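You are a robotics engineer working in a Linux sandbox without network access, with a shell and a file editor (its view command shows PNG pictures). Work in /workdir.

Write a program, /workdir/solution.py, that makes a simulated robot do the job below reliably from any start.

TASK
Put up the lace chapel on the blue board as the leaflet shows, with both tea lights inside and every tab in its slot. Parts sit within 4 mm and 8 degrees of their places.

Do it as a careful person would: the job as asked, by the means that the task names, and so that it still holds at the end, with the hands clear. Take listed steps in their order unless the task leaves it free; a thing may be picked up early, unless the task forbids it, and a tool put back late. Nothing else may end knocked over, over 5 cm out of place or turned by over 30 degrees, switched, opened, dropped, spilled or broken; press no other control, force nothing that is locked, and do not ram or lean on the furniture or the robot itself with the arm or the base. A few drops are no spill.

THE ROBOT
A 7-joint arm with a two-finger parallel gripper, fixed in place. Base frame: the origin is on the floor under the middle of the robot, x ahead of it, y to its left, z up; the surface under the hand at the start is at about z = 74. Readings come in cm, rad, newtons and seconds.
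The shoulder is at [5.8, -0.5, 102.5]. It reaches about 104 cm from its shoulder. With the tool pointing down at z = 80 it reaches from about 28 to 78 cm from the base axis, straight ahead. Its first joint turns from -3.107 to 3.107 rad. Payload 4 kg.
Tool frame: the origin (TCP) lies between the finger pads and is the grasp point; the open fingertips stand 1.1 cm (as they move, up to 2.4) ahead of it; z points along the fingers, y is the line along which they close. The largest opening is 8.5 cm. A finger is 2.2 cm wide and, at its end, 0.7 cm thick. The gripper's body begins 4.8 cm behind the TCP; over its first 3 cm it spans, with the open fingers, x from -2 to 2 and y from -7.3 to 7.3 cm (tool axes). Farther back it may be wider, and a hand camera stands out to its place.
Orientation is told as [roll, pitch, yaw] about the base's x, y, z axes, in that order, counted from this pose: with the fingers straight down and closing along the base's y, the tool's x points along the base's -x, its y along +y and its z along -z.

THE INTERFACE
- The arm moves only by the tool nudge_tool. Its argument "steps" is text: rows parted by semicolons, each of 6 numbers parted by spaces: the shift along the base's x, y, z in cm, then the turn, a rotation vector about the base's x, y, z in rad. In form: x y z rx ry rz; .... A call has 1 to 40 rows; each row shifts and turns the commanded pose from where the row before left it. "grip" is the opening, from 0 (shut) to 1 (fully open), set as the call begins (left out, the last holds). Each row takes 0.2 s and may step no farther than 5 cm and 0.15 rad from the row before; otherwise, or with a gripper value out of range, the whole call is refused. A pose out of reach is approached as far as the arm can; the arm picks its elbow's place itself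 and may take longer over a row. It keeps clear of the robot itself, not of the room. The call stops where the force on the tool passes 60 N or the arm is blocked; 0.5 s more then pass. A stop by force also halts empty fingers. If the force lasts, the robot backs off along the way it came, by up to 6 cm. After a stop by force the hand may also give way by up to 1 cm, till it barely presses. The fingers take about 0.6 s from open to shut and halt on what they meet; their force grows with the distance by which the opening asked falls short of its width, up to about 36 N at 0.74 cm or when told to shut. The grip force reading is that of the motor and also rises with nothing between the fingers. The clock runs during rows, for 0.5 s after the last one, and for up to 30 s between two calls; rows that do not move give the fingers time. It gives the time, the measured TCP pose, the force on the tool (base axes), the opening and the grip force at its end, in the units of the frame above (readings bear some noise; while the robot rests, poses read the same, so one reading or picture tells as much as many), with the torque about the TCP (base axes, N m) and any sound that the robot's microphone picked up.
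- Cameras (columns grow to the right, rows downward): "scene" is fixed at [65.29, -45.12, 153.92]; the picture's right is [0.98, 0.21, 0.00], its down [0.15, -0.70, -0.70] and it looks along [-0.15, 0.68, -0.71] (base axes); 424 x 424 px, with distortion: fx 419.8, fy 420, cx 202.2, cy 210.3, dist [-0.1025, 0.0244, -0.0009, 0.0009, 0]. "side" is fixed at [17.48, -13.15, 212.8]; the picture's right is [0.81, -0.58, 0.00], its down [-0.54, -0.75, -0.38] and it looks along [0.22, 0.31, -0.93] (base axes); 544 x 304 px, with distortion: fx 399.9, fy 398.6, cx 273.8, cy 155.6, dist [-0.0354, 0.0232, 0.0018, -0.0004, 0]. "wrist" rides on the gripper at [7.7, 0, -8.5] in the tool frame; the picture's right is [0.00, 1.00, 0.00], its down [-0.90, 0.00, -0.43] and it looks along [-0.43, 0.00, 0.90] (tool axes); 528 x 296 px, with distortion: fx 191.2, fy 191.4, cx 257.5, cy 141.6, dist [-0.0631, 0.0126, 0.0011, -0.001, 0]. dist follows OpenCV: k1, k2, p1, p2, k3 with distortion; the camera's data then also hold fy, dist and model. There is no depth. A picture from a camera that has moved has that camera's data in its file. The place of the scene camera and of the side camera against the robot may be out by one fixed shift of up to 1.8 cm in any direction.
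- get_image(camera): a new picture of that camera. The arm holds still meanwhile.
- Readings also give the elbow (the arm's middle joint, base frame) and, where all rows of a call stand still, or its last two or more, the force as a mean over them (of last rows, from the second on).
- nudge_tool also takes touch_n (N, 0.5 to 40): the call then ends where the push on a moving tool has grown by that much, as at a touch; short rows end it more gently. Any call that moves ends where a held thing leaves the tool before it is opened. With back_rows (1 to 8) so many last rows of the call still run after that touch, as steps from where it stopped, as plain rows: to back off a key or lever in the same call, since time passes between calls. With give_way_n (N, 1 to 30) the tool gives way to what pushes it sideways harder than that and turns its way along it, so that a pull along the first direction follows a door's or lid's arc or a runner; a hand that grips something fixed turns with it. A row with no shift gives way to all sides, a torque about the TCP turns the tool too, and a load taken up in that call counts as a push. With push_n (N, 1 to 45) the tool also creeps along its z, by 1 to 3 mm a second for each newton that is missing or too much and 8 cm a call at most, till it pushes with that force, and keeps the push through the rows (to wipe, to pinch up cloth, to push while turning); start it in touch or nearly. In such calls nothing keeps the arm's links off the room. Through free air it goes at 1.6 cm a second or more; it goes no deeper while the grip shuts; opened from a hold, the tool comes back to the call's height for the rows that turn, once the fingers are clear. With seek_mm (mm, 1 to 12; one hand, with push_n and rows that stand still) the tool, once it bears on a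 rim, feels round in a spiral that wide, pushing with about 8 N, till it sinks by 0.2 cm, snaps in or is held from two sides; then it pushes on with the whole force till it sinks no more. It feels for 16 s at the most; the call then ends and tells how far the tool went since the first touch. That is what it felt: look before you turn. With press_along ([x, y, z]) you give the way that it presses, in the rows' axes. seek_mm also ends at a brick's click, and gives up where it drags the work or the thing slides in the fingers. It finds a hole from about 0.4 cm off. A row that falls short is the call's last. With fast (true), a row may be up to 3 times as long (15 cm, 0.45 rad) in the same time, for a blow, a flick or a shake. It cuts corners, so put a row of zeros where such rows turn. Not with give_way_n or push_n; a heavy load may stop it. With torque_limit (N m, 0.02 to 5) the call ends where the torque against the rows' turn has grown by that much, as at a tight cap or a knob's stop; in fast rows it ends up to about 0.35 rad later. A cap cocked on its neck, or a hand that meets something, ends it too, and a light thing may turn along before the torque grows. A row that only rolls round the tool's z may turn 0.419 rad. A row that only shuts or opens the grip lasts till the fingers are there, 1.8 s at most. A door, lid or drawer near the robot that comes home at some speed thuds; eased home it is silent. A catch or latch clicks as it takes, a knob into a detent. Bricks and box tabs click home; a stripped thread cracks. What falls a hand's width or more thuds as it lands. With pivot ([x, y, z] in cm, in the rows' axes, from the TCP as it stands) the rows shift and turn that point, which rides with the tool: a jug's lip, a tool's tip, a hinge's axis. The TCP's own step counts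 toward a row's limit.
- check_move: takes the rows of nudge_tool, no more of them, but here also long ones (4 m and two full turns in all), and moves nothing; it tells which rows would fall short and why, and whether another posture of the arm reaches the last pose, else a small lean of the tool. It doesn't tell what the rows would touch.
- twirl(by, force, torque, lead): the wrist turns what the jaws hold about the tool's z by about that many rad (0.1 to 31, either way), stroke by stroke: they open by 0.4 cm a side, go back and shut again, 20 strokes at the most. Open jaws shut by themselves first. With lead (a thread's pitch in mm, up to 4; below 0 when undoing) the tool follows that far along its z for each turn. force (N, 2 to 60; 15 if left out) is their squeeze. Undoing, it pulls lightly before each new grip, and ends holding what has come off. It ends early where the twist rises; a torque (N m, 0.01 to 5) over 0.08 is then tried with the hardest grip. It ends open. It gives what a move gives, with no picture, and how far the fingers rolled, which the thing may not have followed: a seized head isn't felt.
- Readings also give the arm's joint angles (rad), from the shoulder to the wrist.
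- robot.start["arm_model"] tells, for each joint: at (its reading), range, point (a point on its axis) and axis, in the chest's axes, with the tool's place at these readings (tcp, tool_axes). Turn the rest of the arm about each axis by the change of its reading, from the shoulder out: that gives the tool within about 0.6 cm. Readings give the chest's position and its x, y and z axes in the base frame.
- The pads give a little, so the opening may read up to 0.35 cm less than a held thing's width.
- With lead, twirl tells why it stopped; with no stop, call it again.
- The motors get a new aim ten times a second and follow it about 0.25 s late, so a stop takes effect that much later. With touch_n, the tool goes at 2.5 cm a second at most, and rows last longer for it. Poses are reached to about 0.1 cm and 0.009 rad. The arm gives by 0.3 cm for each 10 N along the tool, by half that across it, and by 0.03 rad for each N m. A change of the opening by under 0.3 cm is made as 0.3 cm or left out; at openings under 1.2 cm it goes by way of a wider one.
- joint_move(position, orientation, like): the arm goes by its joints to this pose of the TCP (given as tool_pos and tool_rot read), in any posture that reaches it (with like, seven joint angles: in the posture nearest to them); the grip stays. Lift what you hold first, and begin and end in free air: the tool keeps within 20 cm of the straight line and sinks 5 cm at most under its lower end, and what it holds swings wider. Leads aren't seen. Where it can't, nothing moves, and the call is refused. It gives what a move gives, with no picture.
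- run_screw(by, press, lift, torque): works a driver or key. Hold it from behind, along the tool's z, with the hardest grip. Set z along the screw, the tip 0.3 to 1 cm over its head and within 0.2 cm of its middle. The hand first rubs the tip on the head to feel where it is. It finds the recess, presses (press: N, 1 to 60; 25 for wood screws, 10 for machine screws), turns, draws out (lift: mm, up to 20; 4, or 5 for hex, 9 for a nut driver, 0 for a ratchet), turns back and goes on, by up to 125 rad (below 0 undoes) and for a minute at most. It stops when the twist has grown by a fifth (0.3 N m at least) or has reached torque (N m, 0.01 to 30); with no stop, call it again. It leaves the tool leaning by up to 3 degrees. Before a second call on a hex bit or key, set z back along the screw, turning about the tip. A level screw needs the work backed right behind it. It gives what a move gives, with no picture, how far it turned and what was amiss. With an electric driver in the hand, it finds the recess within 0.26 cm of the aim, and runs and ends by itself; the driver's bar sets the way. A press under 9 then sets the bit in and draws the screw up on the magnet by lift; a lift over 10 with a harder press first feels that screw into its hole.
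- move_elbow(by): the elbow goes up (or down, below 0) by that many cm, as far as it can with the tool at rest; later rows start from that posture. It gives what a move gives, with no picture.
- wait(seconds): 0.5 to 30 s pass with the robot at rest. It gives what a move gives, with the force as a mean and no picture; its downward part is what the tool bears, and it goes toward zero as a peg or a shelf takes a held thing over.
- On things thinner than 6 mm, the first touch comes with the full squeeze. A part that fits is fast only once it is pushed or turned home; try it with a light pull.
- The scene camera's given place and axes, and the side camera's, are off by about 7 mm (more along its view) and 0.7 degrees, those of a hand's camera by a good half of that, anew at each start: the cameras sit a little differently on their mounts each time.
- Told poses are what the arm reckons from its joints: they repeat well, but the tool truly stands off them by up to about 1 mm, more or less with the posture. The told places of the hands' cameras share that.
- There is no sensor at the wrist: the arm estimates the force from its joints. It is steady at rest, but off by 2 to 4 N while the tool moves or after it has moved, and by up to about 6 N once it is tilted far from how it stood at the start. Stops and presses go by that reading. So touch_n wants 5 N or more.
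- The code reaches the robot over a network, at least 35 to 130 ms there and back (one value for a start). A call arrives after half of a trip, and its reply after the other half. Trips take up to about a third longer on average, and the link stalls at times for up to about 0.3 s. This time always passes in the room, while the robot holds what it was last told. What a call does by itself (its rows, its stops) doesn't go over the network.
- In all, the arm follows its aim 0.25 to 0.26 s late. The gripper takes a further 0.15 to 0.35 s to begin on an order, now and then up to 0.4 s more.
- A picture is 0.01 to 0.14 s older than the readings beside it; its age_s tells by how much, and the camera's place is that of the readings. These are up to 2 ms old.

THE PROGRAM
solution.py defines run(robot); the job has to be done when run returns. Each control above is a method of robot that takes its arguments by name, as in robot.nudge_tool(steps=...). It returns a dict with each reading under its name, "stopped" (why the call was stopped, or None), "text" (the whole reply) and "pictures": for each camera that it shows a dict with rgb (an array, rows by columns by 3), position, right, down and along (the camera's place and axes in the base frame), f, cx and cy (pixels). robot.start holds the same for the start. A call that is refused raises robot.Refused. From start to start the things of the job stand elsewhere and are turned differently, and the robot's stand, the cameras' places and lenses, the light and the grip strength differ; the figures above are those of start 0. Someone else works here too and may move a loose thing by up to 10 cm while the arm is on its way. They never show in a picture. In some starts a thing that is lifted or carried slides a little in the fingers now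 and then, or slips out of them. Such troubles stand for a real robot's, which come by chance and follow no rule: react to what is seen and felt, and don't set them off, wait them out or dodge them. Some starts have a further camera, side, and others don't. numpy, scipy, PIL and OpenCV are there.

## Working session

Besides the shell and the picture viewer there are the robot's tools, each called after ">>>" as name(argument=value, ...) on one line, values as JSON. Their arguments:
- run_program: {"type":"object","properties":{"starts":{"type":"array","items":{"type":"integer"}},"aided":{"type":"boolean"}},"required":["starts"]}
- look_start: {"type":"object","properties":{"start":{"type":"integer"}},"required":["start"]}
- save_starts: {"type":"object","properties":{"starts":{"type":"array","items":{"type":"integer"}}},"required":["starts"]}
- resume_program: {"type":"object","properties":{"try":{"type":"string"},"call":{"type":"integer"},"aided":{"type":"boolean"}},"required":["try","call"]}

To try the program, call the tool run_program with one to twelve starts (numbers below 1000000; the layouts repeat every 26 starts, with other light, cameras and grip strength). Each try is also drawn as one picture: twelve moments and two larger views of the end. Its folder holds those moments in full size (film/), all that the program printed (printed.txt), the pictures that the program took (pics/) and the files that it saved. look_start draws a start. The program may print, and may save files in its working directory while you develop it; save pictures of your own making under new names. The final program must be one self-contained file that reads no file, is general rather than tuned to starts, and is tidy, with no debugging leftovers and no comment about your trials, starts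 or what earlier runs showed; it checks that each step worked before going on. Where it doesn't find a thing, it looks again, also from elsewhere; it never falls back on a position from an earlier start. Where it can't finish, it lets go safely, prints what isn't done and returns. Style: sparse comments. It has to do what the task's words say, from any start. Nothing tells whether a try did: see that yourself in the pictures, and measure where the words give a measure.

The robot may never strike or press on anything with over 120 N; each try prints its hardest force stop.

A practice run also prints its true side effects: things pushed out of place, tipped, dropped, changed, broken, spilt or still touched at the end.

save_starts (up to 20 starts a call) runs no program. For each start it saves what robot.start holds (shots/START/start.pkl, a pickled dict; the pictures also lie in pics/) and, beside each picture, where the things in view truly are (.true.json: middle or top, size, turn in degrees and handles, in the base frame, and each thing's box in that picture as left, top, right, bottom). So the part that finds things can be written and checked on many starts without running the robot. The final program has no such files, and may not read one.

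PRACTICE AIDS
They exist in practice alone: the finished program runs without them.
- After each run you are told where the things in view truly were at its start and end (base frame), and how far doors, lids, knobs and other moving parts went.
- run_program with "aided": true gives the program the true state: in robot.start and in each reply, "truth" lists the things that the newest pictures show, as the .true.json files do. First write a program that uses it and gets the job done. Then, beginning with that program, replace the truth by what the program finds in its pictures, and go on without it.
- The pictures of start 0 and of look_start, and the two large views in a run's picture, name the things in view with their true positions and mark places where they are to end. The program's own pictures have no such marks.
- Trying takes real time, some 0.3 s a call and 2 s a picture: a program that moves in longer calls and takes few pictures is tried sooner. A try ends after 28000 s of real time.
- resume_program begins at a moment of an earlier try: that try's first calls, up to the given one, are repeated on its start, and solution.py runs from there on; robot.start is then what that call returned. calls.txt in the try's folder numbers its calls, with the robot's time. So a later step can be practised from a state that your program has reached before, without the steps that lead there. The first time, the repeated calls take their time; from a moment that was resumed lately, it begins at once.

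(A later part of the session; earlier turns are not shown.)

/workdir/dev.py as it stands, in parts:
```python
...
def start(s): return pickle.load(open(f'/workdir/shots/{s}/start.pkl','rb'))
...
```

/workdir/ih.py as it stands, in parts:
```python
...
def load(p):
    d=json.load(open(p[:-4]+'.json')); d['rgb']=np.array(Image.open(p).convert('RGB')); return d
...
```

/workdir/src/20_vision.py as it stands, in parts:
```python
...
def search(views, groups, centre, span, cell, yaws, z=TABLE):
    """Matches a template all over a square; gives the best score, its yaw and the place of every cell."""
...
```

View /workdir/runs/057_start622/film.png

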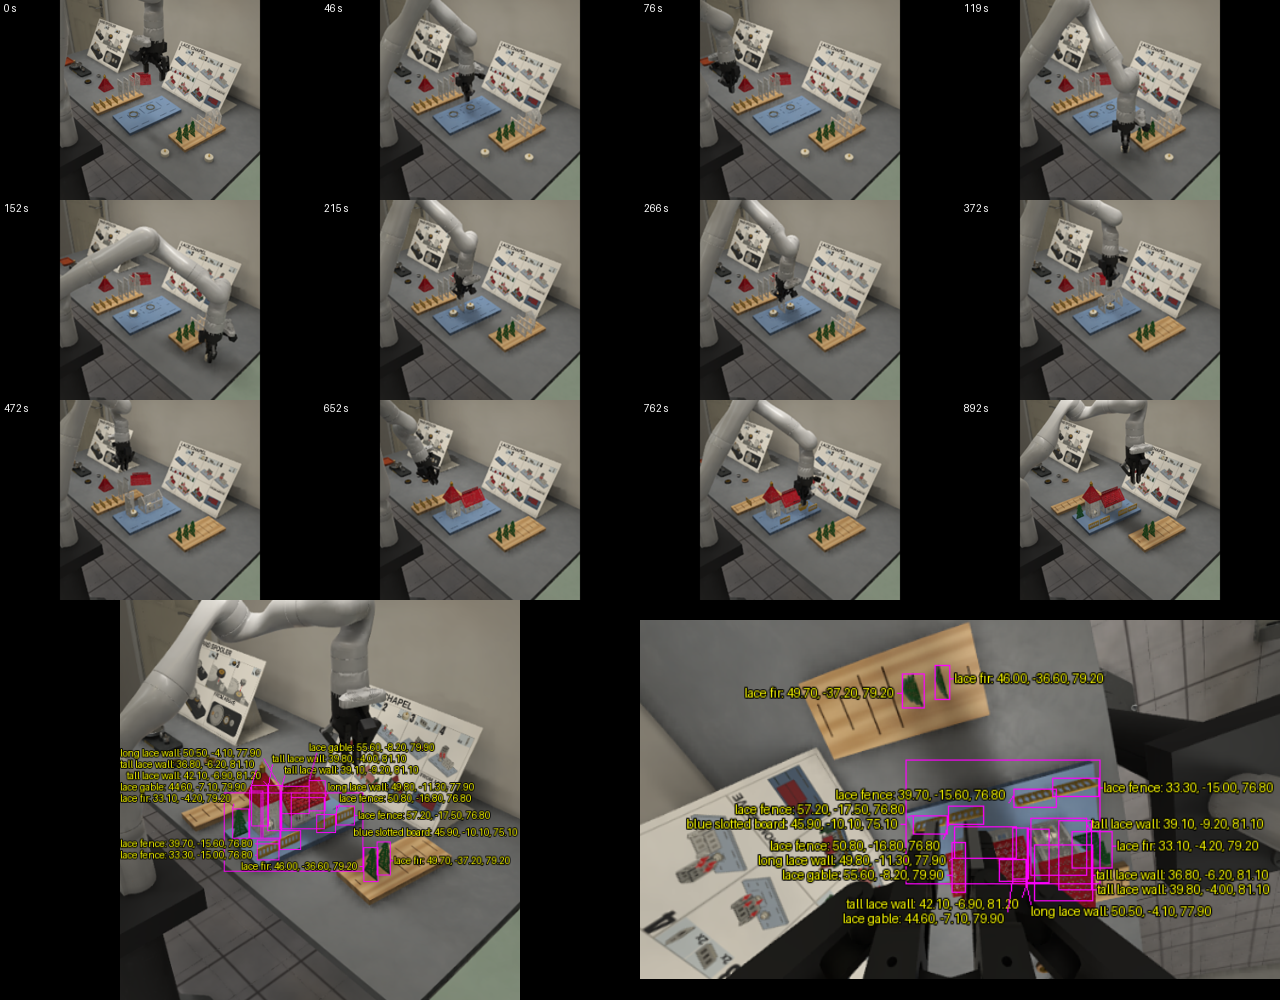

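View /workdir/runs/057_start617/film.png

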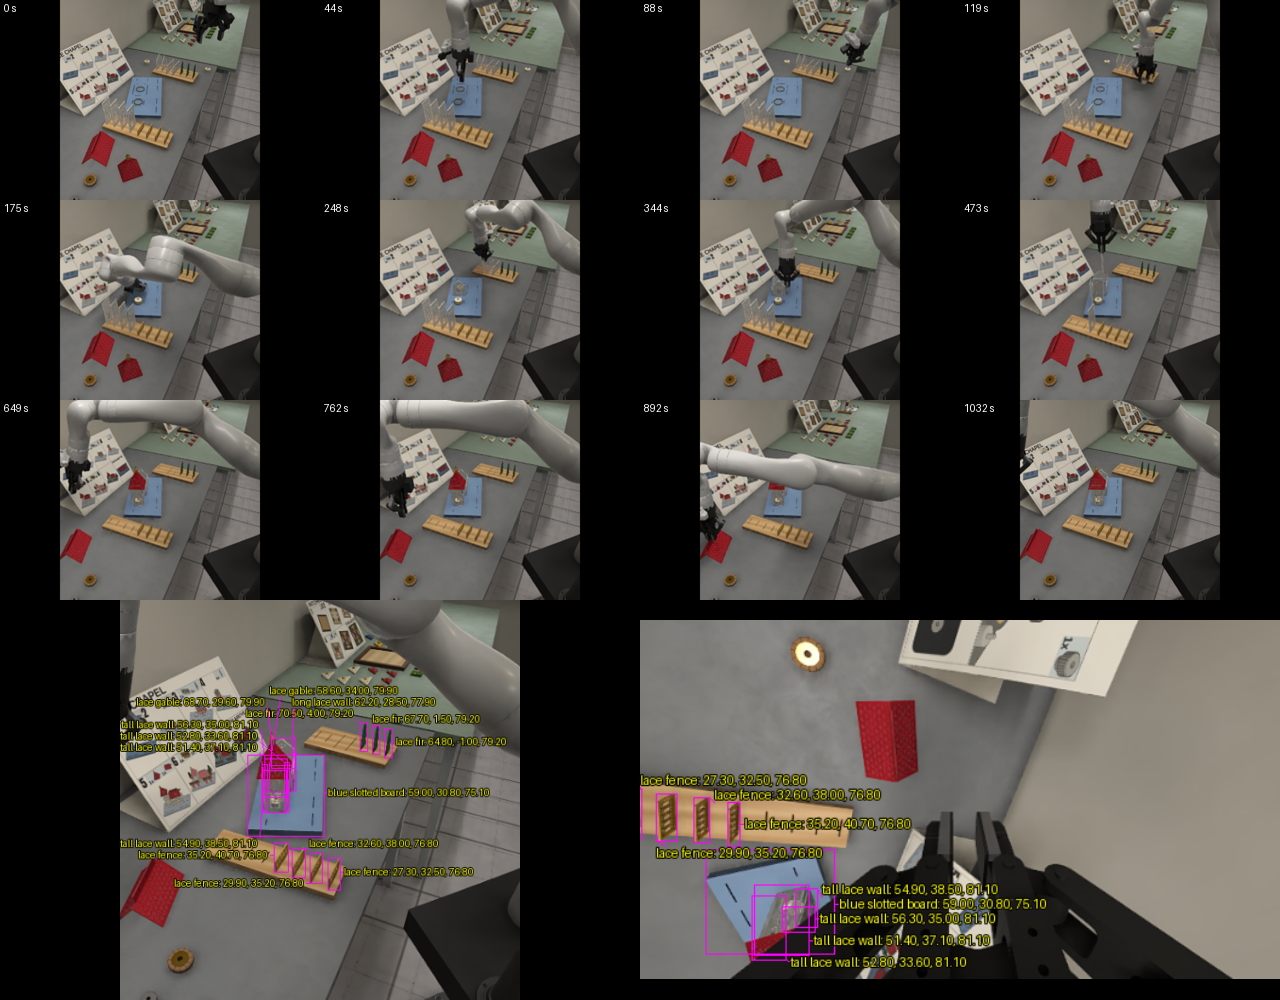

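```bash
cd /workdir && (timeout 500 python3 endq2.py '057_*' 2>&1 | tail -14); cat > solution.py <<'E'
def run(robot):
    print(robot.start['text'][:1500])
    raise SystemExit('probe only')
E
sed -n '/the hand and the arm/,$p' src/10_model.py
```

```text
616 board moved 0.1 | spire 1.2mm (z 0.1) 1.8deg (0.89) | roof 1.1mm (z 0.5) 0.6deg (0.93) | light 0.7mm | light 1.1mm
617 board moved 0.1 | spire 0.2mm (z -0.0) 0.3deg (1.00) | roof 0.0mm (z 0.0) 0.0deg (0.05) | light 1.9mm | light 2.0mm
618 board moved 0.0 | spire 1.1mm (z 0.8) 1.1deg (0.69) | roof 0.9mm (z 0.1) 0.6deg (0.74) | light 0.7mm | light 0.7mm
619 board moved 0.0 | spire 1.6mm (z 0.4) 2.4deg (0.89) | roof 0.7mm (z 0.0) 0.3deg (0.89) | light 0.7mm | light 0.4mm
620 board moved 0.3 | spire 1.1mm (z 0.1) 0.8deg (0.83) | roof 1.8mm (z 0.0) 0.2deg (0.90) | light 0.7mm | light 0.5mm
621 board moved 0.1 | spire 1.7mm (z -1.3) 0.9deg (0.91) | roof 1.0mm (z 0.2) 1.0deg (0.82) | light 1.5mm | light 1.0mm
622 board moved 0.3 | spire 4.7mm (z -4.3) 2.4deg (0.83) | roof 1.8mm (z 0.2) 3.7deg (0.62) | light 1.9mm | light 1.3mm
623 board moved 0.0 | spire 0.8mm (z 0.1) 1.8deg (0.94) | roof 1.2mm (z 0.1) 0.4deg (0.96) | light 1.4mm | light 1.4mm
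624 board moved 0.1 | spire 1.5mm (z 0.5) 1.8deg (0.88) | roof 0.5mm (z -0.1) 0.5deg (0.92) | light 1.8mm | light 1.1mm
625 board moved 0.0 | spire 0.9mm (z -0.7) 0.4deg (0.87) | roof 0.4mm (z 0.2) 0.7deg (0.97) | light 0.7mm | light 1.0mm
626 board moved 0.0 | spire 0.9mm (z -0.2) 0.6deg (0.93) | roof 1.1mm (z 0.0) 0.3deg (0.95) | light 1.1mm | light 1.1mm
627 board moved 0.1 | spire 1.3mm (z -0.5) 1.1deg (0.89) | roof 1.3mm (z 0.5) 0.4deg (0.94) | light 0.6mm | light 0.4mm
# ---------------------------------------------------------------- the hand and the arm

SHOULDER = np.array([6.0, 0.0, 102.48])
UPPER_ARM, FOREARM, WRIST = 42.08, 31.43, 30.95
DOWN = turn(PI * Y)
CAMERA = np.array([7.63, -0.1, -8.42])
LENS = shift(CAMERA) @ turn(-0.445 * Y) @ turn(PI / 2 * Z)


def tip_length(opening):
    return np.sqrt(5.75 ** 2 - (opening / 2 - 0.56) ** 2) - 3.33


def solid(*levels):
    """Corners of a convex body, from (z, least x, most x, least y, most y) at each of its levels."""
    return np.array([(x, y, z) for z, x0, x1, y0, y1 in levels for x in (x0, x1) for y in (y0, y1)], float)


def finger_solids(opening):
    h, tip = opening / 2, tip_length(opening)
    swing = np.arccos((h - 0.56) / 5.75) - 0.991
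    y, z = 3.06 + 3.17 * np.cos(swing), 3.17 * np.sin(swing) - 8.37
    return [solid((tip, -1.1, 1.1, h, h + 0.7), (tip - 1, -1.1, 1.1, h, h + 0.7)),
            solid((tip - 0.6, -1.1, 1.1, h, h + 1.25), (tip - 4.2, -1.1, 1.1, h, h + 1.45)),
            solid((tip - 4, -1.35, 1.35, h, h + 1.5), (tip - 6.2, -1.95, 1.95, 0.7 * h, 0.7 * h + 1.8),
                  (-8.7, -1.95, 1.95, 0, 2)),
            solid((tip - 4.4, -0.7, 0.7, h, h + 2.8), (z + 0.3, -0.7, 0.7, 0, y + 0.75),
                  (z - 0.8, -0.7, 0.7, 0, y + 0.75))]


def hand_solids(opening):
    """The hand's convex pieces in the tool's frame, with the finger on the +y side only."""
    return finger_solids(opening) + [
        np.r_[circle(3.9, -10.7), circle(4.3, -36)],
        solid((-4.9, -1.5, 1.5, -2.2, 2.2), (-8.8, -2.6, 2.6, -4.4, 4.4), (-10.7, -3, 3, -3.9, 3.9)),
        solid((-8.4, -6.5, 0, -2.8, 2.8), (-12.5, -6.5, 0, -2.8, 2.8)),
        solid((-8.5, 7, 10, -2.2, 2.2), (-13, 3, 10.4, -2.2, 2.2)),
        solid((-14.4, 0, 8.5, -5, 5), (-17.7, 0, 8.5, -5, 5))]


@lru_cache(None)
def hand_field(opening):
    """Distance to the hand on a grid in the tool's frame, for y >= 0."""
    origin, cell = np.array([-10, 0, -36]), 0.2
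    free = np.ones((126, 60, 216), bool)
    for body in hand_solids(opening):
        low = np.maximum(0, (body.min(0) - origin) // cell).astype(int)
        high = ((body.max(0) - origin) // cell + 2).astype(int)
        index = np.mgrid[tuple(map(slice, low, high))].reshape(3, -1).T
        within = piecemeal(lambda points: outside(body, points), origin + cell * index, 5000) < cell / 2
        free[tuple(index[within].T)] = False
    field = ndimage.distance_transform_edt(free, cell) - ndimage.distance_transform_edt(~free, cell)
    return np.minimum(field, 4).astype(np.float16), origin, cell


def clearance(poses, opening, points):
    """The hand's distance, up to 4, from the nearest of the points at each pose."""
    field, origin, cell = hand_field(opening)
    poses = np.reshape(poses, (-1, 4, 4)).astype(np.float32)

    def nearest(poses):
        local = (points.astype(np.float32) - poses[:, None, :3, 3]) @ poses[:, :3, :3]
        local[..., 1] = abs(local[..., 1])
        index = np.rint((local - origin) / cell).astype(np.int32)
        inside = ((index >= 0) & (index < field.shape)).all(-1)
        distances = np.full(inside.shape, 4, np.float32)
        distances[inside] = field[tuple(index[inside].T)]
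        return distances.min(1, initial=4)

    return piecemeal(nearest, poses, 50)


def headroom(poses, opening, plates):
    """How far the hand stays off the table and the plates at each pose; only the fingertips may graze them."""
    points = np.concatenate(hand_solids(opening))
    points = np.r_[points, finger_solids(opening)[0] * [0, 1, 1], finger_solids(opening)[0] - 2 * Z]
    points = np.r_[points, points * [1, -1, 1]]
    margins = np.clip(0.15 * (tip_length(opening) - points[:, 2]), 0, 1.2) - 0.15

    def least(poses):
        places = points @ np.swapaxes(poses[:, :3, :3], 1, 2) + poses[:, None, :3, 3]
        room = places[..., 2] - TABLE
        for plate in plates:
            x, y = PLATES[plate.kind]
            room = np.minimum(room, (abs(carry(inv(plate.pose), places)) - [x + 0.3, y + 0.3, DECK]).max(-1))
        return (room - margins).min(1, initial=4)

    return piecemeal(least, poses, 200)


def joints(T):
    """Joint angles with the elbow up, and the distance from shoulder to wrist, for one pose or many."""
    wrist = T[..., :3, 3] - WRIST * T[..., :3, 2] - SHOULDER
    span = np.clip(norm(wrist, axis=-1), 12, UPPER_ARM + FOREARM - 0.01)
    base = np.arctan2(wrist[..., 1], wrist[..., 0])
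    elbow = PI - np.arccos((UPPER_ARM ** 2 + FOREARM ** 2 - span ** 2) / (2 * UPPER_ARM * FOREARM))
    lift = (np.arctan2(norm(wrist[..., :2], axis=-1), wrist[..., 2])
            - np.arccos((UPPER_ARM ** 2 + span ** 2 - FOREARM ** 2) / (2 * UPPER_ARM * span)))
    R = Rotation.from_euler('ZY', np.stack([base, lift + elbow], -1)).inv().as_matrix() @ T[..., :3, :3]
    bend = np.where(abs(np.arctan2(R[..., 1, 2], R[..., 0, 2])) < 1.9, 1, -1)
    hand = (np.arctan2(-bend * R[..., 1, 2], bend * R[..., 0, 2]), bend * np.arccos(np.clip(R[..., 2, 2], -1, 1)),
            np.arctan2(bend * R[..., 2, 1], bend * R[..., 2, 0]))
    return np.array([base, lift, elbow, *hand]), norm(wrist, axis=-1)


def tool_at(q):
    return (shift(SHOULDER) @ turn(q[0] * Z) @ turn(q[1] * Y) @ shift(UPPER_ARM * Z) @ turn(q[2] * Y)
            @ shift(FOREARM * Z) @ turn(-q[3] * Z) @ turn(q[4] * Y) @ turn((PI - q[5]) * Z) @ shift(WRIST * Z))


def strain(T):
    """Above 0 where a pose lies at the edge of what the arm can take."""
    q, span = joints(T)
    wound = np.minimum(span - 66, 10 * (abs(q[5]) - 2.85))
    return np.max([span - 72.3, 25.5 - span, 20 * (abs(q[4]) - 1.95), wound], 0)


def awkwardness(T):
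    """A mild cost for a wrist that is far turned, straight or bent backward."""
    q = joints(T)[0]
    return 0.15 * q[5] ** 2 + np.clip(10 * (0.3 - q[4]), 0, 2)


def column(T, top):
    """Poses from T straight up to a height, leaning back in the fingers' plane where they would be out of reach."""
    inward = unit((SHOULDER - T[:3, 3] + WRIST * T[:3, 2]) * [1, 1, 0])
    back = unit(np.cross(T[:3, 1], Z))
    back = back * np.sign(back @ inward) if abs(back @ inward) > 0.45 else inward
    path = [T]
    for z in np.linspace(T[2, 3], top, max(0, int(np.ceil((top - T[2, 3]) / 2))) + 1)[1:]:
        rise = (z - path[-1][2, 3]) * Z
        options = np.array([moved(path[-1], np.r_[rise, lean * np.cross(Z, back)]) for lean in np.arange(20) * 0.008])
        path.append(options[np.maximum(strain(options), 0).argmin()])
    return path


def swing(A, B, wrist):
    """Poses between two others, evenly spaced in the joints; `wrist` holds the last three joints' readings at A."""
    start, end = joints(A)[0], joints(B)[0]
    start[3:] = wrist + min(wrap(start[3:] - wrist), wrap(start[3:] * [1, -1, 1] + [PI, 0, PI] - wrist), key=norm)
    count = int(max(away(A, B) / 3, abs(end - start).max() / 0.11)) + 2
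    return [tool_at(q) for q in np.linspace(start, end, count)[1:-1]]
```

>>> resume_program(try="057_start622", call=634)

```text
start 622: the program crashed; ended at 878 s after 0 calls; force stops 0; side effects: none; picture: runs/058_start622/film.png
truly, at the start (base frame, cm): blue slotted board middle [46.0, -10.3, 75.1], turned -6.0 degrees; lace fence middle [28.1, 10.5, 76.8], turned -95.0 degrees; lace fence middle [31.9, 10.2, 76.8], turned -95.0 degrees; lace fence middle [35.7, 9.9, 76.8], turned -95.0 degrees; lace fence middle [39.5, 9.6, 76.8], turned -95.0 degrees; tall lace wall middle [43.4, 9.3, 81.1], turned -95.0 degrees; tall lace wall middle [47.2, 9.0, 81.1], turned -95.0 degrees; tall lace wall middle [51.0, 8.7, 81.1], turned -95.0 degrees; tall lace wall middle [54.8, 8.4, 81.1], turned -95.0 degrees; lace fir middle [42.2, -36.1, 79.2], turned -98.0 degrees; lace fir middle [46.0, -36.7, 79.2], turned -98.0 degrees; lace fir middle [49.7, -37.2, 79.2], turned -98.0 degrees; long lace wall middle [53.5, -37.7, 77.9], turned -98.0 degrees; long lace wall middle [57.3, -38.2, 77.9], turned -98.0 degrees; lace gable middle [61.0, -38.8, 79.9], turned -98.0 degrees; lace gable middle [64.8, -39.3, 79.9], turned -98.0 degrees
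truly, at the end (base frame, cm): blue slotted board middle [46.0, -10.2, 75.1], turned -6.0 degrees; lace fence middle [39.7, -15.8, 76.8], turned 174.0 degrees; lace fence middle [50.7, -17.6, 77.6], turned 173.0 degrees; lace fence middle [33.3, -15.1, 76.8], turned 174.0 degrees; lace fence middle [57.2, -17.7, 76.8], turned 174.0 degrees; tall lace wall middle [42.1, -7.0, 81.1], turned 84.0 degrees; tall lace wall middle [39.2, -9.4, 81.1], turned 174.0 degrees; tall lace wall middle [36.8, -6.4, 81.1], turned 84.0 degrees; tall lace wall middle [39.8, -4.0, 81.1], turned 174.0 degrees; lace fir middle [33.1, -4.3, 79.2], turned 174.0 degrees; lace fir middle [46.0, -36.6, 79.2], turned -98.0 degrees; lace fir middle [49.7, -37.2, 79.2], turned -98.0 degrees; long lace wall middle [49.8, -11.5, 77.9], turned -6.0 degrees; long lace wall middle [50.6, -4.3, 77.9], turned -6.0 degrees; lace gable middle [55.6, -8.5, 79.9], turned -96.0 degrees; lace gable middle [44.7, -7.3, 79.9], turned 84.0 degrees
time_s: 878.0
tool_pos: [45.76, -26.83, 102.59]
tool_rot: [-0.019, -0.002, 1.047]
force: [-0.3, 0.2, -0.1]
moment: [-0.03, -0.12, 0.03]
grip_width: 1.28
finger_force: 0.0
joint angles: [-3.06, -0.862, -1.543, 1.375, -0.892, 1.707, -0.738]
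elbow: [38.2, 3.79, 129.42]
out of reach, approached as far as the arm can: row 22 (row 22: joint 1 at its end (1 is at the shoulder); short by 2.0 cm and 0.07 rad)
joints allow a turn about the tool's z of: [2.269, -3.84]
chest position: [0.02, -0.01, 102.46]
chest axes: [[1.0, 0.0, 0.0], [0.0, 1.0, 0.0], [0.0, 0.0, 1.0]]
probe only
```

>>> resume_program(try="057_start617", call=621)

```text
start 617: the program crashed; ended at 936 s after 0 calls; force stops 0; side effects: chapel roof is still touched; picture: runs/059_start617/film.png
truly, at the start (base frame, cm): blue slotted board middle [59.0, 30.8, 75.1], turned -23.0 degrees; lace fence middle [27.3, 32.5, 76.8], turned -44.0 degrees; lace fence middle [29.9, 35.2, 76.8], turned -44.0 degrees; lace fence middle [32.5, 38.0, 76.8], turned -44.0 degrees; lace fence middle [35.2, 40.7, 76.8], turned -44.0 degrees; tall lace wall middle [37.9, 43.6, 81.1], turned -44.0 degrees; tall lace wall middle [40.5, 46.3, 81.1], turned -44.0 degrees; tall lace wall middle [43.2, 49.0, 81.1], turned -44.0 degrees; tall lace wall middle [45.8, 51.8, 81.1], turned -44.0 degrees; lace fir middle [64.7, -1.0, 79.2], turned -49.0 degrees; lace fir middle [67.6, 1.5, 79.2], turned -49.0 degrees; lace fir middle [70.5, 4.0, 79.2], turned -49.0 degrees; long lace wall middle [73.4, 6.5, 77.9], turned -49.0 degrees; long lace wall middle [76.3, 9.0, 77.9], turned -49.0 degrees; lace gable middle [79.1, 11.4, 79.9], turned -49.0 degrees; lace gable middle [82.0, 13.9, 79.9], turned -49.0 degrees
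truly, at the end (base frame, cm): blue slotted board middle [59.0, 30.8, 75.1], turned -23.0 degrees; lace fence middle [27.3, 32.5, 76.8], turned -44.0 degrees; lace fence middle [29.9, 35.2, 76.8], turned -44.0 degrees; lace fence middle [32.5, 38.0, 76.8], turned -44.0 degrees; lace fence middle [35.2, 40.7, 76.8], turned -44.0 degrees; tall lace wall middle [51.3, 37.1, 81.1], turned -113.0 degrees; tall lace wall middle [52.8, 33.6, 81.1], turned 156.0 degrees; tall lace wall middle [56.3, 35.0, 81.1], turned -114.0 degrees; tall lace wall middle [54.9, 38.5, 81.1], turned 157.0 degrees; lace fir middle [64.8, -1.0, 79.2], turned -49.0 degrees; lace fir middle [67.7, 1.5, 79.2], turned -49.0 degrees; lace fir middle [70.5, 4.0, 79.2], turned -49.0 degrees; long lace wall middle [62.3, 28.5, 77.9], turned -23.0 degrees; long lace wall middle [65.1, 35.1, 77.9], turned -23.0 degrees; lace gable middle [58.6, 34.0, 79.9], turned 67.0 degrees; lace roof middle [36.5, 67.1, 77.3], turned -25.0 degrees
time_s: 936.0
tool_pos: [36.74, 66.96, 80.72]
tool_rot: [0.024, 0.051, -0.442]
force: [0.7, 0.8, 1.5]
moment: [-0.06, 0.09, 0.1]
grip_width: 1.29
finger_force: 0.2
joint angles: [1.115, 1.433, -0.185, 0.037, 0.134, 1.648, 1.573]
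elbow: [24.81, 37.2, 108.4]
out of reach, approached as far as the arm can: row 2 (row 2: joint 4 at its end (1 is at the shoulder); short by 0.6 cm and 0.052 rad)
joints allow a turn about the tool's z of: [4.538, -1.396]
chest position: [0.02, -0.02, 102.49]
chest axes: [[1.0, 0.0, 0.0], [0.0, 1.0, 0.0], [0.0, 0.0, 1.0]]
probe only
```

```bash
cd /workdir && cp keep/final_055.py solution.py && sed -n 1,258p src/40_job.py
```

```text
# ---------------------------------------------------------------- choosing grasps

# The tool's pose in the held part's frame, the widths shut and open, how far the hand comes and goes along its
# fingers, a cost, and where the hand stands as it shuts, if the part only then swings into that pose.
Grip = namedtuple('Grip', 'pose width opening run cost onset', defaults=(0, 0, np.eye(4)))
SCOOP_LEANS = (0, 0.45, -0.45)
# Where the fingertips hold a sloping side from its lower edge, and how far that side is off the upright.
EAVES = {'roof': ((0, 3.3, 1.65), PI / 4), 'spire': ((0, 2.85, 1.55), 0.46)}
# Tilts in which a part can be let go on the table, each with the cost of ending there; roof and spire fall upright.
TABLE_RESTS = {'tea light': [(0, 2), (PI / 2, np.inf)], 'spire': [(0, 2), (0.4, 5), (1.87, np.inf)],
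               'roof': [(0, 2), (1.15, 8)]}


def jaw(kind):
    """A part's width between the pads, and the opening that goes round it."""
    return {'tea light': (3.55, 5.2), 'spire': (1.45, 3.2)}.get(kind, (THICK, 1.3))


def closing(kind, width):
    """The openings to ask for in turn; a hard or sudden squeeze spoils a tea light, or a panel held by its edges."""
    tender = kind == 'tea light' or kind in PANELS and width > THICK
    return [width + 0.3, width - 0.02, width - 0.35] if tender else [0]


def symmetries(kind):
    count = {'tea light': 16, 'spire': 4}.get(kind, 2)
    return np.array([turn(2 * PI * i / count * Z) for i in range(count)])


@lru_cache(None)
def grasps(kind):
    """Tool poses in a part's frame, and a cost for each."""
    poses, costs = [], []
    for lean in np.radians([*np.arange(-45, 46, 7.5), -3.5, 3.5]):
        dip = 1.1 * abs(np.sin(lean))
        if kind == 'tea light':
            tips = [(-np.sin(lean), 0.55 + dip, 0, 0)]
        elif kind == 'spire':
            tips = [(-0.8 * np.sin(lean), 6.9 + 0.4 * dip, yaw, 0) for yaw in np.arange(0.5, 4) * PI / 8]
        elif kind == 'roof':
            tips = [(-np.sin(lean), 5.05 + dip, 0, 0)]
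        else:
            offsets = {'long wall': (0, 1.5, 3), 'fence': (0, 0.8, 1.6), 'fir': (0, 0.5, 1)}.get(kind, (0, 1))
            depths = {min(depth, HEIGHT[kind] - TAB - 0.45 - dip) for depth in (3.9, 3.2, 2.5, 1.8)}
            tips = [(x - 0.46 * depth * np.sin(lean), HEIGHT[kind] - depth, 0,
                     0.6 * abs(x) + 1.5 * (max(depths) - depth))
                    for x in {sign * x for x in offsets for sign in (1, -1)} for depth in depths]
        for x, z, yaw, cost in tips:
            G = turn(yaw * Z) @ shift([x, 0, z]) @ turn(lean * Y) @ DOWN @ shift(-tip_length(jaw(kind)[0]) * Z)
            inside = carry(inv(G), cloud(kind))
            if (inside[:, 2] > -3.5 - np.clip(abs(inside[:, 0]) - 2.5, 0, 4)).all():
                poses.append(G)
                costs.append(cost + 2 * abs(lean) + 2 * lean ** 2)
    return np.array(poses), np.array(costs)


def crowding(room):
    return 2 * np.maximum(0, 1.2 - room) ** 2 + 60 * np.maximum(0, 0.4 - room)


class Access:
    """What it costs to have the hand at one place in each grasp, depending on which neighbours stand there."""

    def __init__(self, spot, fixed, changing):
        self.poses = spot.pose @ symmetries(spot.kind)[:, None] @ grasps(spot.kind)[0]
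        self.shape, poses = self.poses.shape[:2], self.poses.reshape(-1, 4, 4)
        corners = np.array([(10.2, 0, -9, 1), (8.5, 0, -14.4, 1), (-6.5, 0, -8.4, 1)])
        self.base = (20 * np.maximum(0, np.maximum(strain(poses), strain(raised(poses, 5))))
                     + 0.3 * np.maximum(0, strain(raised(poses, 15))) + awkwardness(poses)
                     + 10 * np.maximum(0, TABLE + DECK + 1.5 - (poses[:, 2] @ corners.T).min(1)))
        usable = self.base < self.base.min() + 40

        def room(thing):
            points = carry(thing.pose, cloud(thing.kind))
            points = points[norm((points - spot.pose[:3, 3])[:, :2], axis=1) < 25]
            if thing.kind == 'spire':
                points = np.concatenate([points - d * Z for d in range(0, 9)])
            distances = np.zeros(len(poses))
            distances[usable] = clearance(poses[usable], jaw(spot.kind)[1], points)
            return distances - (thing.kind == 'leaflet')

        self.room = np.min([room(thing) for thing in fixed if thing is not spot.root], 0)
        self.rooms = {thing: room(thing) for thing in changing if thing is not spot}
        self.costs = lru_cache(None)(self.costs)

    def costs(self, present):
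        room = np.min([self.room] + [self.rooms[thing] for thing in present if thing in self.rooms], 0)
        return (self.base + crowding(room)).reshape(self.shape)


def plan(parts, seats, fixed):
    """The next transfer in the easiest order for a step: the part, the grip, its seat and its turn there."""
    picks = {part: Access(part, fixed, parts) for part in parts}
    puts = {seat: Access(seat, fixed + parts, seats) for seat in seats}

    @lru_cache(None)
    def best(left, filled):
        options = []
        for part, seat in product(parts, seats):
            if part in left and seat not in filled and part.kind == seat.kind:
                pick, put = picks[part].costs(left), puts[seat].costs(filled)
                total = pick.min(0) + put.min(0) + grasps(part.kind)[1]
                g = total.argmin()
                i = pick[:, g].argmin()
                alike = puts[seat].poses[:, g, :, 0] @ picks[part].poses[i, g, :, 0] * (part.kind == 'tea light')
                first, second = symmetries(part.kind)[[i, (put[:, g] - alike).argmin()]]
                grip = Grip(first @ grasps(part.kind)[0][g], *jaw(part.kind), cost=total[g])
                neighbours = sum(norm(other.pose[:3, 3] - part.pose[:3, 3]) < 4 for other in [*left, *fixed]
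                                 if other.kind in PANELS) - 1
                options.append((total[g] + 2 * (neighbours > 1) + best(left - {part}, filled | {seat})[0],
                                part, grip, seat, second @ first.T))
        return min(options, key=itemgetter(0), default=(0,))

    trace('plan cost %.1f' % best(frozenset(parts), frozenset())[0])
    return best(frozenset(parts), frozenset())[1:]


def pinches(kind):
    """Grips across a panel's edges, from every side, to several depths, and also a little askew."""
    pad = np.array(list(product(np.linspace(-1.1, 1.1, 45), [0], np.linspace(-2.2, 0, 45))))
    styles = [(0.2, 0), (0.4, 0), (0.7, 0), (1.1, 0), (0.2, 0.22), (0.2, -0.22)]
    for (width, spot), angle, (depth, skew) in product(PINCHES[kind], np.radians(np.arange(9, 360, 18)), styles):
        frame = shift([spot, 0, HEIGHT[kind] / 2]) @ turn(PI / 2 * Y) if kind == 'long wall' else shift(spot * Z)
        R = turn(angle * X) @ turn(PI / 2 * Z) @ DOWN
        levels = pad @ R[1, :3] * np.sign(R[1, 2])
        contact = pad[abs(levels.max() - levels - depth - abs(skew) * width / 2 + 0.07) < 0.08].mean(0)
        G = frame @ turn(skew * Z) @ shift(0.07 * np.sign(R[1, 2]) * Y) @ R @ shift(-tip_length(width) * Z - contact)
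        if clearance(G, width + 1.4, cloud(kind))[0] > 0.3 and abs(R[1, 2]) > 3 * abs(skew):
            yield Grip(G, width, width + 1.4, 5, 4 + 0.4 * norm(frame[:3, 3] - middle(kind)) + 15 * abs(skew)
                       + (2.7 - 1.5 * R[1, 2] ** 2) / depth + 20 * (kind == 'fir' and spot == TAB))


def scoops(kind):
    """Grips by the faces with the fingers aslant to them, one finger reaching under the panel's end."""
    tip = tip_length(THICK)
    for lean, depth, slant in product(SCOOP_LEANS, (1.1, 1.7), (-0.62, -0.35, 0.35, 0.62)):
        reach = outline(kind) @ turn(lean * Y)[:3, 2]
        end = outline(kind)[reach > reach.max() - 0.01].mean(0)
        edge, aside = (tip - depth) * Z, depth * np.tan(slant) / 2 + 0.15 * np.sign(slant)
        yield Grip(shift(end) @ turn(lean * Y) @ DOWN @ shift(-edge), THICK, 2.5, 5, 11 - 3 * depth + 4 * abs(slant),
                   shift(edge) @ turn(slant * X) @ shift(aside * Y - edge))


def scooping(grip):
    return not np.allclose(grip.onset, np.eye(4))


@lru_cache(None)
def rescue_grips(kind):
    """Grips for a part in any attitude."""
    width, opening = jaw(kind)
    tip, usual = shift(tip_length(width) * Z), list(zip(*grasps(kind)))
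    if kind in PANELS:
        half = np.array(PANELS[kind])
        for side, lean, z, depth in product((1, -1), (0.78, 1), np.arange(2.6, HEIGHT[kind] - 0.8), (1.2, 2)):
            x = np.interp(z + 0.5, half[:, 1], half[:, 0]) - depth
            usual.append((shift([side * x, 0, z]) @ turn(side * lean * Y) @ DOWN @ inv(tip), 9 - 1.5 * depth))
        for side in (1, -1):
            usual.append((shift([side * max(0, half[-1, 0] - 0.7), 0, HEIGHT[kind] - 2]) @ DOWN @ inv(tip), 7))
    else:
        usual += [(G @ tip @ turn(lean * Y) @ inv(tip) @ shift(-0.6 * Z), cost + 3)
                  for G, cost in usual for lean in (-0.2, 0.2) if G[2, 2] > -0.8]
        if kind == 'tea light':
            usual += [(shift(1.8 * Z) @ DOWN @ G, cost) for G, cost in usual]
        elif kind == 'spire':
            usual += [(shift(7.8 * Z) @ turn(lean * Y) @ DOWN @ shift([x, 0, depth]) @ inv(tip), 8 - 3 * depth)
                      for lean, x, depth in product((0.95, 1.2, 1.45, 1.7), (0, 0.5), (0.5, 0.8))]
    grips = [Grip(G, width, opening, 5, cost) for G, cost in usual]
    if kind in EAVES:
        spot, slope = EAVES[kind]
        grips += [Grip(shift(spot) @ turn(slope * X) @ turn(lean * Y) @ shift(-tip_length(THICK) * Z), THICK, 1.3, 5, 6)
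                  for lean in (0, 0.5, -0.5)]
    return grips + [*scoops(kind), *pinches(kind)] if kind in PANELS else grips


def effort(poses, width, opening, things):
    """What it costs to take or leave a part at each of these poses, coming and going along the fingers."""
    stages = [poses @ shift(-d * Z) for d in (0, 2.5, 5)]
    stages += [raised(stages[-1], 5), raised(poses, 1.4), raised(poses, 3)]
    tilt = np.arccos(np.clip(-poses[:, 2, 2], -1, 1))
    plates = [thing for thing in things if thing.kind in PLATES]
    floor = np.min([headroom(poses, size, plates) for size in (width, opening)], 0)
    costs = (20 * np.max([strain(stage).clip(0) for stage in stages], 0) + awkwardness(poses)
             + 2 * tilt ** 2 + 100 * (tilt > 1.25) - 300 * floor.clip(None, 0))
    usable = costs < 60
    points = clouds([thing for thing in things if thing.kind not in PLATES])
    points = points[norm(points - poses[:, :3, 3].mean(0), axis=1) < 14 + 2.5 * (points[:, 2] - TABLE)]
    costs[usable] += crowding(np.min([clearance(stage[usable], opening, points) for stage in stages]
                                     + [clearance(poses[usable], width, points)], 0))
    return np.where(usable, costs, 1000)


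def efforts(kind, T, grips, things, taking):
    """The effort for a part at one pose, for each of its turns and each grip."""
    blocks = []
    for (width, opening), group in groupby(grips, itemgetter(1, 2)):
        tools = T @ symmetries(kind)[:, None] @ [grip.pose @ grip.onset if taking else grip.pose for grip in group]
        opening = opening if taking else loosened(width, opening)
        blocks.append(effort(tools.reshape(-1, 4, 4), width, opening, things).reshape(tools.shape[:2]))
    return np.concatenate(blocks, 1)


def loosened(width, opening):
    return 1.3 if width == THICK else opening


def overhangs(kind, things):
    """Places on the decks where a panel can lie with its end over the edge, ready to be scooped."""
    tree, grips, options = KDTree(clouds([thing for thing in things if thing.kind not in PLATES])), [*scoops(kind)], []
    for plate, side, lean in product([thing for thing in things if thing.kind in PLATES], range(4), SCOOP_LEANS):
        out, half = np.roll(PLATES[plate.kind], side)
        lying = turn(PI / 2 * Z) @ turn(PI / 2 * X) @ turn(-lean * Y) @ shift(-middle(kind))
        inset = max(0.6, carry(lying, outline(kind))[:, 0].max() - 2.6)
        for along in np.linspace(2.5 - half, half - 2.5, int(half)):
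            spot = turn(side * PI / 2 * Z) @ shift([out - inset, along, DECK + THICK / 2])
            place = Thing('deck', spot @ lying, plate)
            if tree.query(carry(place.pose, cloud(kind)))[0].min() > 1:
                cost = (efforts(kind, place.pose, grips, things, True) + [grip.cost for grip in grips]).min()
                options.append((cost - 0.3 * min(8, tree.query(carry(place.pose, middle(kind)))[0]), place))
    chosen = []
    for cost, place in sorted(options, key=itemgetter(0)):
        if cost < 60 and all(apart(kind, place.pose, other.pose) > 5 for other in chosen):
            chosen.append(place)
    return chosen[:10]


def shunning(poses, tried):
    return sum(8 * (norm(poses - T, axis=(-2, -1)) < 1.2) for T in tried)


def plan_rescue(part, rests, things, shunned):
    """The first transfer in the easiest chain that takes a part to a seat of its own, by way of other resting places.
    Each rest is a place and what it costs to end there; the shunned tool poses have been tried."""
    kind, turns, grips = part.kind, symmetries(part.kind), rescue_grips(part.kind)
    own = np.array([grip.cost for grip in grips])
    loose = np.array([grip.width != THICK for grip in grips]) * (1000 if kind == 'fir' else 30)
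    tools = part.pose @ turns[:, None] @ [grip.pose for grip in grips]
    prying = np.array([scooping(grip) for grip in grips]) * 30 * (abs(part.pose[2, 1]) < 0.15)
    start = efforts(kind, part.pose, grips, things, True) + own + prying + shunning(tools, shunned)
    leave = np.array([efforts(kind, raised(place.pose, 0.9 * (place.kind == 'deck')), grips, things, False)
                      + loose * (place.kind in PANELS) for place, _ in rests])
    values = np.array([value for _, value in rests], float)
    onward = (leave.min(1) + values[:, None]).min(0) + own
    for r in np.flatnonzero(np.isinf(values)):
        values[r] = 6 + (efforts(kind, rests[r][0].pose, grips, things, True) + onward).min()
    total = start.min(0) + leave.min(1) + values[:, None]
    r, g = np.unravel_index(total.argmin(), total.shape)
    trace('RESCUE cost %.1f = pick %.1f (own %.1f) put %.1f then %.1f' % (total[r, g], start[:, g].min(), own[g], leave[r, :, g].min(), values[r]), 'w', grips[g][1:3], 'at', grips[g].pose[:3, 3].round(1), 'dir', grips[g].pose[:3, 2].round(2), 'to', rests[r][0].kind, rests[r][0].root.kind)
    first, second = turns[start[:, g].argmin()], turns[leave[r, :, g].argmin()]
    return grips[g]._replace(pose=first @ grips[g].pose, cost=total[r, g]), rests[r][0], second @ first.T


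def lies_flat(part):
    return part.kind in PANELS and abs(part.pose[2, 1]) > 0.992
```

```bash
cd /workdir && sed -n 434,438p src/40_job.py; sed -n 572,660p src/40_job.py; python3 - <<'E'
import pickle,glob
s=pickle.load(open(sorted(glob.glob('shots/*/start.pkl'))[0],'rb'))
m=s['arm_model']
for j in (m['joints'] if isinstance(m,dict) and 'joints' in m else m): print(j)
E
grep -n "== fir" runs/055_start596/log.txt | cut -c1-170; cat src/90_wrap.py | head -60
```

```text
    def descend(self, down, height):
        """Follows a way down to a height over its end."""
        end = column(down[-1], down[-1][2, 3] + height)[-1]
        self.arm.follow([T for T in down if end[2, 3] + 0.5 < T[2, 3] < self.arm.aim[2, 3]] + [end])

    def locate(self, thing):
        """Finds a thing from where the hand is, or else from elsewhere."""
        if self.sight(thing, [self.arm.look()]):
            return
        here, points, views = self.arm.aim, clouds(self.things), []
        stations = [here @ shift(side * 9 * Y) for side in (1, -1)] + viewpoints(thing.pose[:3, 3], points, 5, 38)
        for station in stations:
            if strain(station) < 0 and self.room_along([station], points) > 2.5:
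                trace('ELSEWHERE')
                self.go_over(station)
                views = views[-3:] * (not self.held) + [self.arm.look()]
                if self.sight(thing, views, support=2.5):
                    return
        thing.astray = thing.kind not in PLATES
        raise Trouble(f'the {thing.kind} is not to be seen')

    def reach(self, thing, local, above, opening=None):
        """Brings the hand over a pose that rides on a thing, which may be moved meanwhile; gives the way down."""
        for _ in range(4):
            goal = thing.pose @ local
            hover = self.go_over(goal, above, opening)[0]
            self.locate(thing)
            if away(goal, thing.pose @ local) < 1.5:
                if away(hover, self.arm.aim) > 1:
                    hover = self.go_over(thing.pose @ local, above)[0]
                return column(thing.pose @ local, hover[2, 3])[::-1]
            trace('MOVED', thing.kind, gap(goal, thing.pose @ local).round(2))
            if not self.held:
                break
        raise Trouble(f'the {thing.kind} was moved')

    def pick(self, part, grip):
        arm, root = self.arm, part.root if part.kind in PANELS else part
        down = self.reach(root, inv(root.pose) @ part.pose @ grip.pose, 9, grip.opening)
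        hover = HEIGHT[part.kind] - grip.pose[2, 3] + 3.8
        self.descend(down, hover)
        seen = self.sight(root, [arm.look()], (inv(root.pose) @ part.pose)[:3, 3])
        goal = part.pose @ grip.pose
        if away(goal, down[-1]) > 1 or root is part and not seen:
            raise Trouble(f'the {root.kind} was moved')
        self.seize(part, grip, column(goal, goal[2, 3] + hover)[::-1])
        if root is not part and self.came_along(root, part.base.local[:3, 3]):
            if self.lower(goal, self.hold[:3, 3], TAB + 0.45, 0.2) < 0.8:
                self.let_go(part.pose)
                raise Trouble(f'the {part.kind} sticks in its rack')

    def came_along(self, rack, spot):
        """Whether a rack has left the table with the panel that was drawn from it at this spot."""
        view = self.arm.look()
        view.hide(self.screens(rack))
        fit = refine([view], rack.kind, rack.pose, self.empty_slots(rack), spot, prior=0.1)
        trace('ALONG', rack.kind, np.round(fit[1:], 2), xyt(inv(rack.pose) @ fit.pose), self.arm.force)
        return fit.share < 0.2

    def seize(self, part, grip, way):
        """Shuts the fingers on a part at the end of the way, and lifts it."""
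        arm = self.arm
        arm.follow(way[:1])
        part.astray = True
        blocked = arm.follow(way[1:], touch=8) and away(way[-1], arm.pose) > 0.3
        scooped, openings = scooping(grip), closing(part.kind, grip.width)
        for opening in [] if blocked else openings:
            arm.grip(opening)
        if not blocked and scooped:
            trace('jam', arm.opening, arm.force)
            way = [shift(gap(way[-1] @ inv(grip.pose), part.pose)[:3] + 1.5 * Z) @ way[-1]]
            arm.follow(way, pace=0.6, free=False)
        trace('gripped', arm.opening, gap(way[-1], arm.pose).round(3), arm.force, 'q', arm.angles)
        least = max(openings[-1] + 0.1, 0.7 * grip.width - 0.1)
        if not least < arm.opening < 1.08 * grip.width + 0.15:
            arm.grip(grip.opening)
            arm.follow(way[:1], pace=1.5)
            raise Trouble(f'the fingers did not get the {part.kind}')
        if part.kind in ('roof', 'spire') and not grip.run:
            self.sight(part, [arm.look()])
        slack = gap(np.eye(4), inv(arm.pose) @ part.pose @ grip.pose @ grip.onset) * (not scooped)
        self.hold = moved(np.eye(4), slack * (1 if part.kind == 'spire' else [1, 0, 1, 0, 1, 0])) @ inv(grip.pose)
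        self.held, self.grip, arm.least_opening = part, grip, least
        self.things.remove(part)
        arm.follow([raised(arm.aim, LIFT)], pace=0.6, free=False)
        hook(self)

    def lower(self, goal, point, free, beyond):
        """Lowers the held part till it bears, with care from `free` over the goal on; gives the height that is left."""
        arm = self.arm
        if arm.follow([raised(goal, free)], pace=0.3, touch=5):
            arm.follow([raised(arm.aim, 0.4)])
        return arm.press(goal, point, beyond)

at
range
point
axis
slides
tcp
tool_axes
446: 561  803.6 == fir [ 42.15 -36.13  82.03] to [-13.4   4.5   0. ] grasp [-1.1  0.   8.4] lean 4 cost 3.8
467: 588  843.0 == fir [ 45.9  -36.67  82.06] to [ 13.4  -0.5 180. ] grasp [-0.   0.   7.7] lean 0 cost 0.6
490: 617  883.9 == fir [ 49.64 -37.22  82.09] to [13.4  5.5  0. ] grasp [-0.   0.   7.7] lean 0 cost 0.2
class Spy:
    def __init__(s, r): s.r = r; s.start = r.start; s.Refused = r.Refused; s.calls = []
    def __getattr__(s, name):
        def f(**k):
            out = getattr(s.r, name)(**k); STATE['n'] += 1; STATE['t'] = out.get('time_s', STATE['t'])
            STATE['opening'] = out.get('grip_width', STATE.get('opening'))
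            for p in (out.get('pictures') or {}).values(): p['n'], p['opening'] = STATE['n'], STATE['opening']
            s.calls.append((STATE['n'], name, k, {a: b for a, b in out.items() if a != 'pictures'}))
            odd = {a: b for a, b in out.items() if 'sound' in a or 'reach' in a or (a == 'stopped' and b)}
            if odd: trace('!!', odd)
            return out
        return f
_run = run
def run(robot):
    import pickle
    STATE['log'] = open('log.txt', 'w'); spy = Spy(robot)
    try: _run(spy)
    finally: pickle.dump(spy.calls, open('calls.pkl', 'wb'))
```

```bash
cd /workdir && python3 - <<'E'
import pickle,glob,numpy as np,re,collections
s=pickle.load(open(sorted(glob.glob('shots/*/start.pkl'))[0],'rb'))
m=s['arm_model']; print(m['range'])
C=pickle.load(open('runs/055_start596/calls.pkl','rb'))
for n,name,k,o in C:
    if 560<=n<=592 and 'joint angles' in o and (name!='nudge_tool' or k['steps'].count(';')>3): print(n,name,np.round(o['tool_pos'],0),np.round(o['tool_rot'],2),np.round(o['joint angles'],2))
# statistics over all debug runs
R=sorted(glob.glob('runs/04[2-9]_*/calls.pkl')+glob.glob('runs/05*/calls.pkl'))
print(len(R))
for r in R:
    C=pickle.load(open(r,'rb'))
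    Q=np.array([o['joint angles'] for n,name,k,o in C if 'joint angles' in o and n>20])
    oor=[(n,re.search(r'\(row \d+: ([^;(]*)',o['text']).group(1)) for n,name,k,o in C if 'out of reach' in o.get('text','') and re.search(r'\(row \d+: ([^;(]*)',o['text'])]
    if len(Q) and (Q[:,1].min()<-0.1 or abs(Q[:,2]).max()>1.3 or oor): print(r[5:17],'q2 min %.2f q3 max %.2f q1 %.2f'%(Q[:,1].min(),abs(Q[:,2]).max(),abs(Q[:,0]).max()),oor[:4])
E
```

```text
[[-3.05433, 3.05433], [-2.19911, 2.19911], [-3.05433, 3.05433], [0.03491, 2.53073], [-3.05433, 3.05433], [-2.04204, 2.04204], [-3.05433, 3.05433]]
561 nudge_tool [ 33. -15.  85.] [0.   0.   3.04] [-0.29  0.34  0.29  2.25 -0.18  0.57  0.61]
562 nudge_tool [ 42. -37.  92.] [ 0.   -0.06  1.43] [-0.47  0.69  0.65  1.41 -0.46  1.24 -0.54]
563 move_elbow [ 42. -37.  92.] [ 0.   -0.06  1.43] [-0.66  0.63  0.29  1.4  -0.23  1.18 -0.71]
570 nudge_tool [ 42. -37.  86.] [ 0.   -0.06  1.43] [-0.67  0.71  0.28  1.49 -0.26  1.02 -0.68]
572 nudge_tool [ 32.  -4. 108.] [ 0.   -0.06 -0.1 ] [-0.25 -0.15 -0.06  1.89 -0.02  1.34 -3.05]
574 nudge_tool [32. -4. 88.] [ 0.   -0.06 -0.1 ] [-0.05  0.13  0.14  2.37 -0.04  0.59 -3.02]
577 nudge_tool [32. -4. 85.] [ 0.   -0.06 -0.1 ] [-0.01  0.24  0.2   2.42 -0.13  0.43 -2.93]
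588 nudge_tool [32. -4. 89.] [-0.   -0.06 -0.11] [ 0.18  0.1   0.38  2.35 -0.07  0.64 -2.99]
589 nudge_tool [ 46. -37. 100.] [-0.   -0.    1.43] [-0.81  0.6  -0.12  1.19  0.06  1.36 -1.01]
591 nudge_tool [ 46. -37.  88.] [-0.    0.    1.43] [-0.81  0.7  -0.11  1.41  0.09  1.03 -1.03]
46
044_start562 q2 min -0.11 q3 max 0.99 q1 2.29 []
044_start563 q2 min -0.12 q3 max 1.30 q1 1.67 []
047_start537 q2 min -0.11 q3 max 2.23 q1 1.89 []
047_start546 q2 min -0.12 q3 max 1.12 q1 1.75 []
048_start568 q2 min -0.16 q3 max 0.73 q1 1.40 []
048_start570 q2 min -0.19 q3 max 0.95 q1 1.38 []
048_start571 q2 min -0.18 q3 max 0.94 q1 1.44 []
048_start573 q2 min -0.19 q3 max 0.84 q1 2.17 []
048_start574 q2 min -0.13 q3 max 1.15 q1 1.39 []
048_start576 q2 min -0.12 q3 max 1.14 q1 1.97 []
048_start578 q2 min -0.22 q3 max 1.56 q1 1.66 []
048_start579 q2 min -0.15 q3 max 0.85 q1 1.50 []
049_start576 q2 min -0.15 q3 max 1.97 q1 2.82 []
051_start576 q2 min -0.12 q3 max 0.94 q1 1.97 []
054_start581 q2 min -0.19 q3 max 1.16 q1 2.03 []
054_start582 q2 min -0.16 q3 max 0.69 q1 1.80 []
054_start584 q2 min -0.89 q3 max 2.04 q1 3.06 [(424, 'joint 1 at its end '), (428, 'joint 1 at its end ')]
054_start585 q2 min -0.21 q3 max 0.90 q1 1.07 []
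054_start586 q2 min -0.20 q3 max 0.69 q1 1.92 []
054_start589 q2 min 0.02 q3 max 1.35 q1 1.64 []
055_start592 q2 min -0.29 q3 max 0.84 q1 1.37 []
055_start594 q2 min -0.23 q3 max 0.83 q1 1.86 []
055_start596 q2 min -0.26 q3 max 0.96 q1 0.99 []
055_start597 q2 min -0.18 q3 max 1.05 q1 1.72 []
055_start599 q2 min -0.18 q3 max 0.85 q1 2.17 []
055_start600 q2 min -0.12 q3 max 1.12 q1 1.37 []
055_start601 q2 min -0.04 q3 max 1.04 q1 1.73 [(384, "the arm would meet the robot's body")]
055_start602 q2 min -0.13 q3 max 1.99 q1 2.49 []
```

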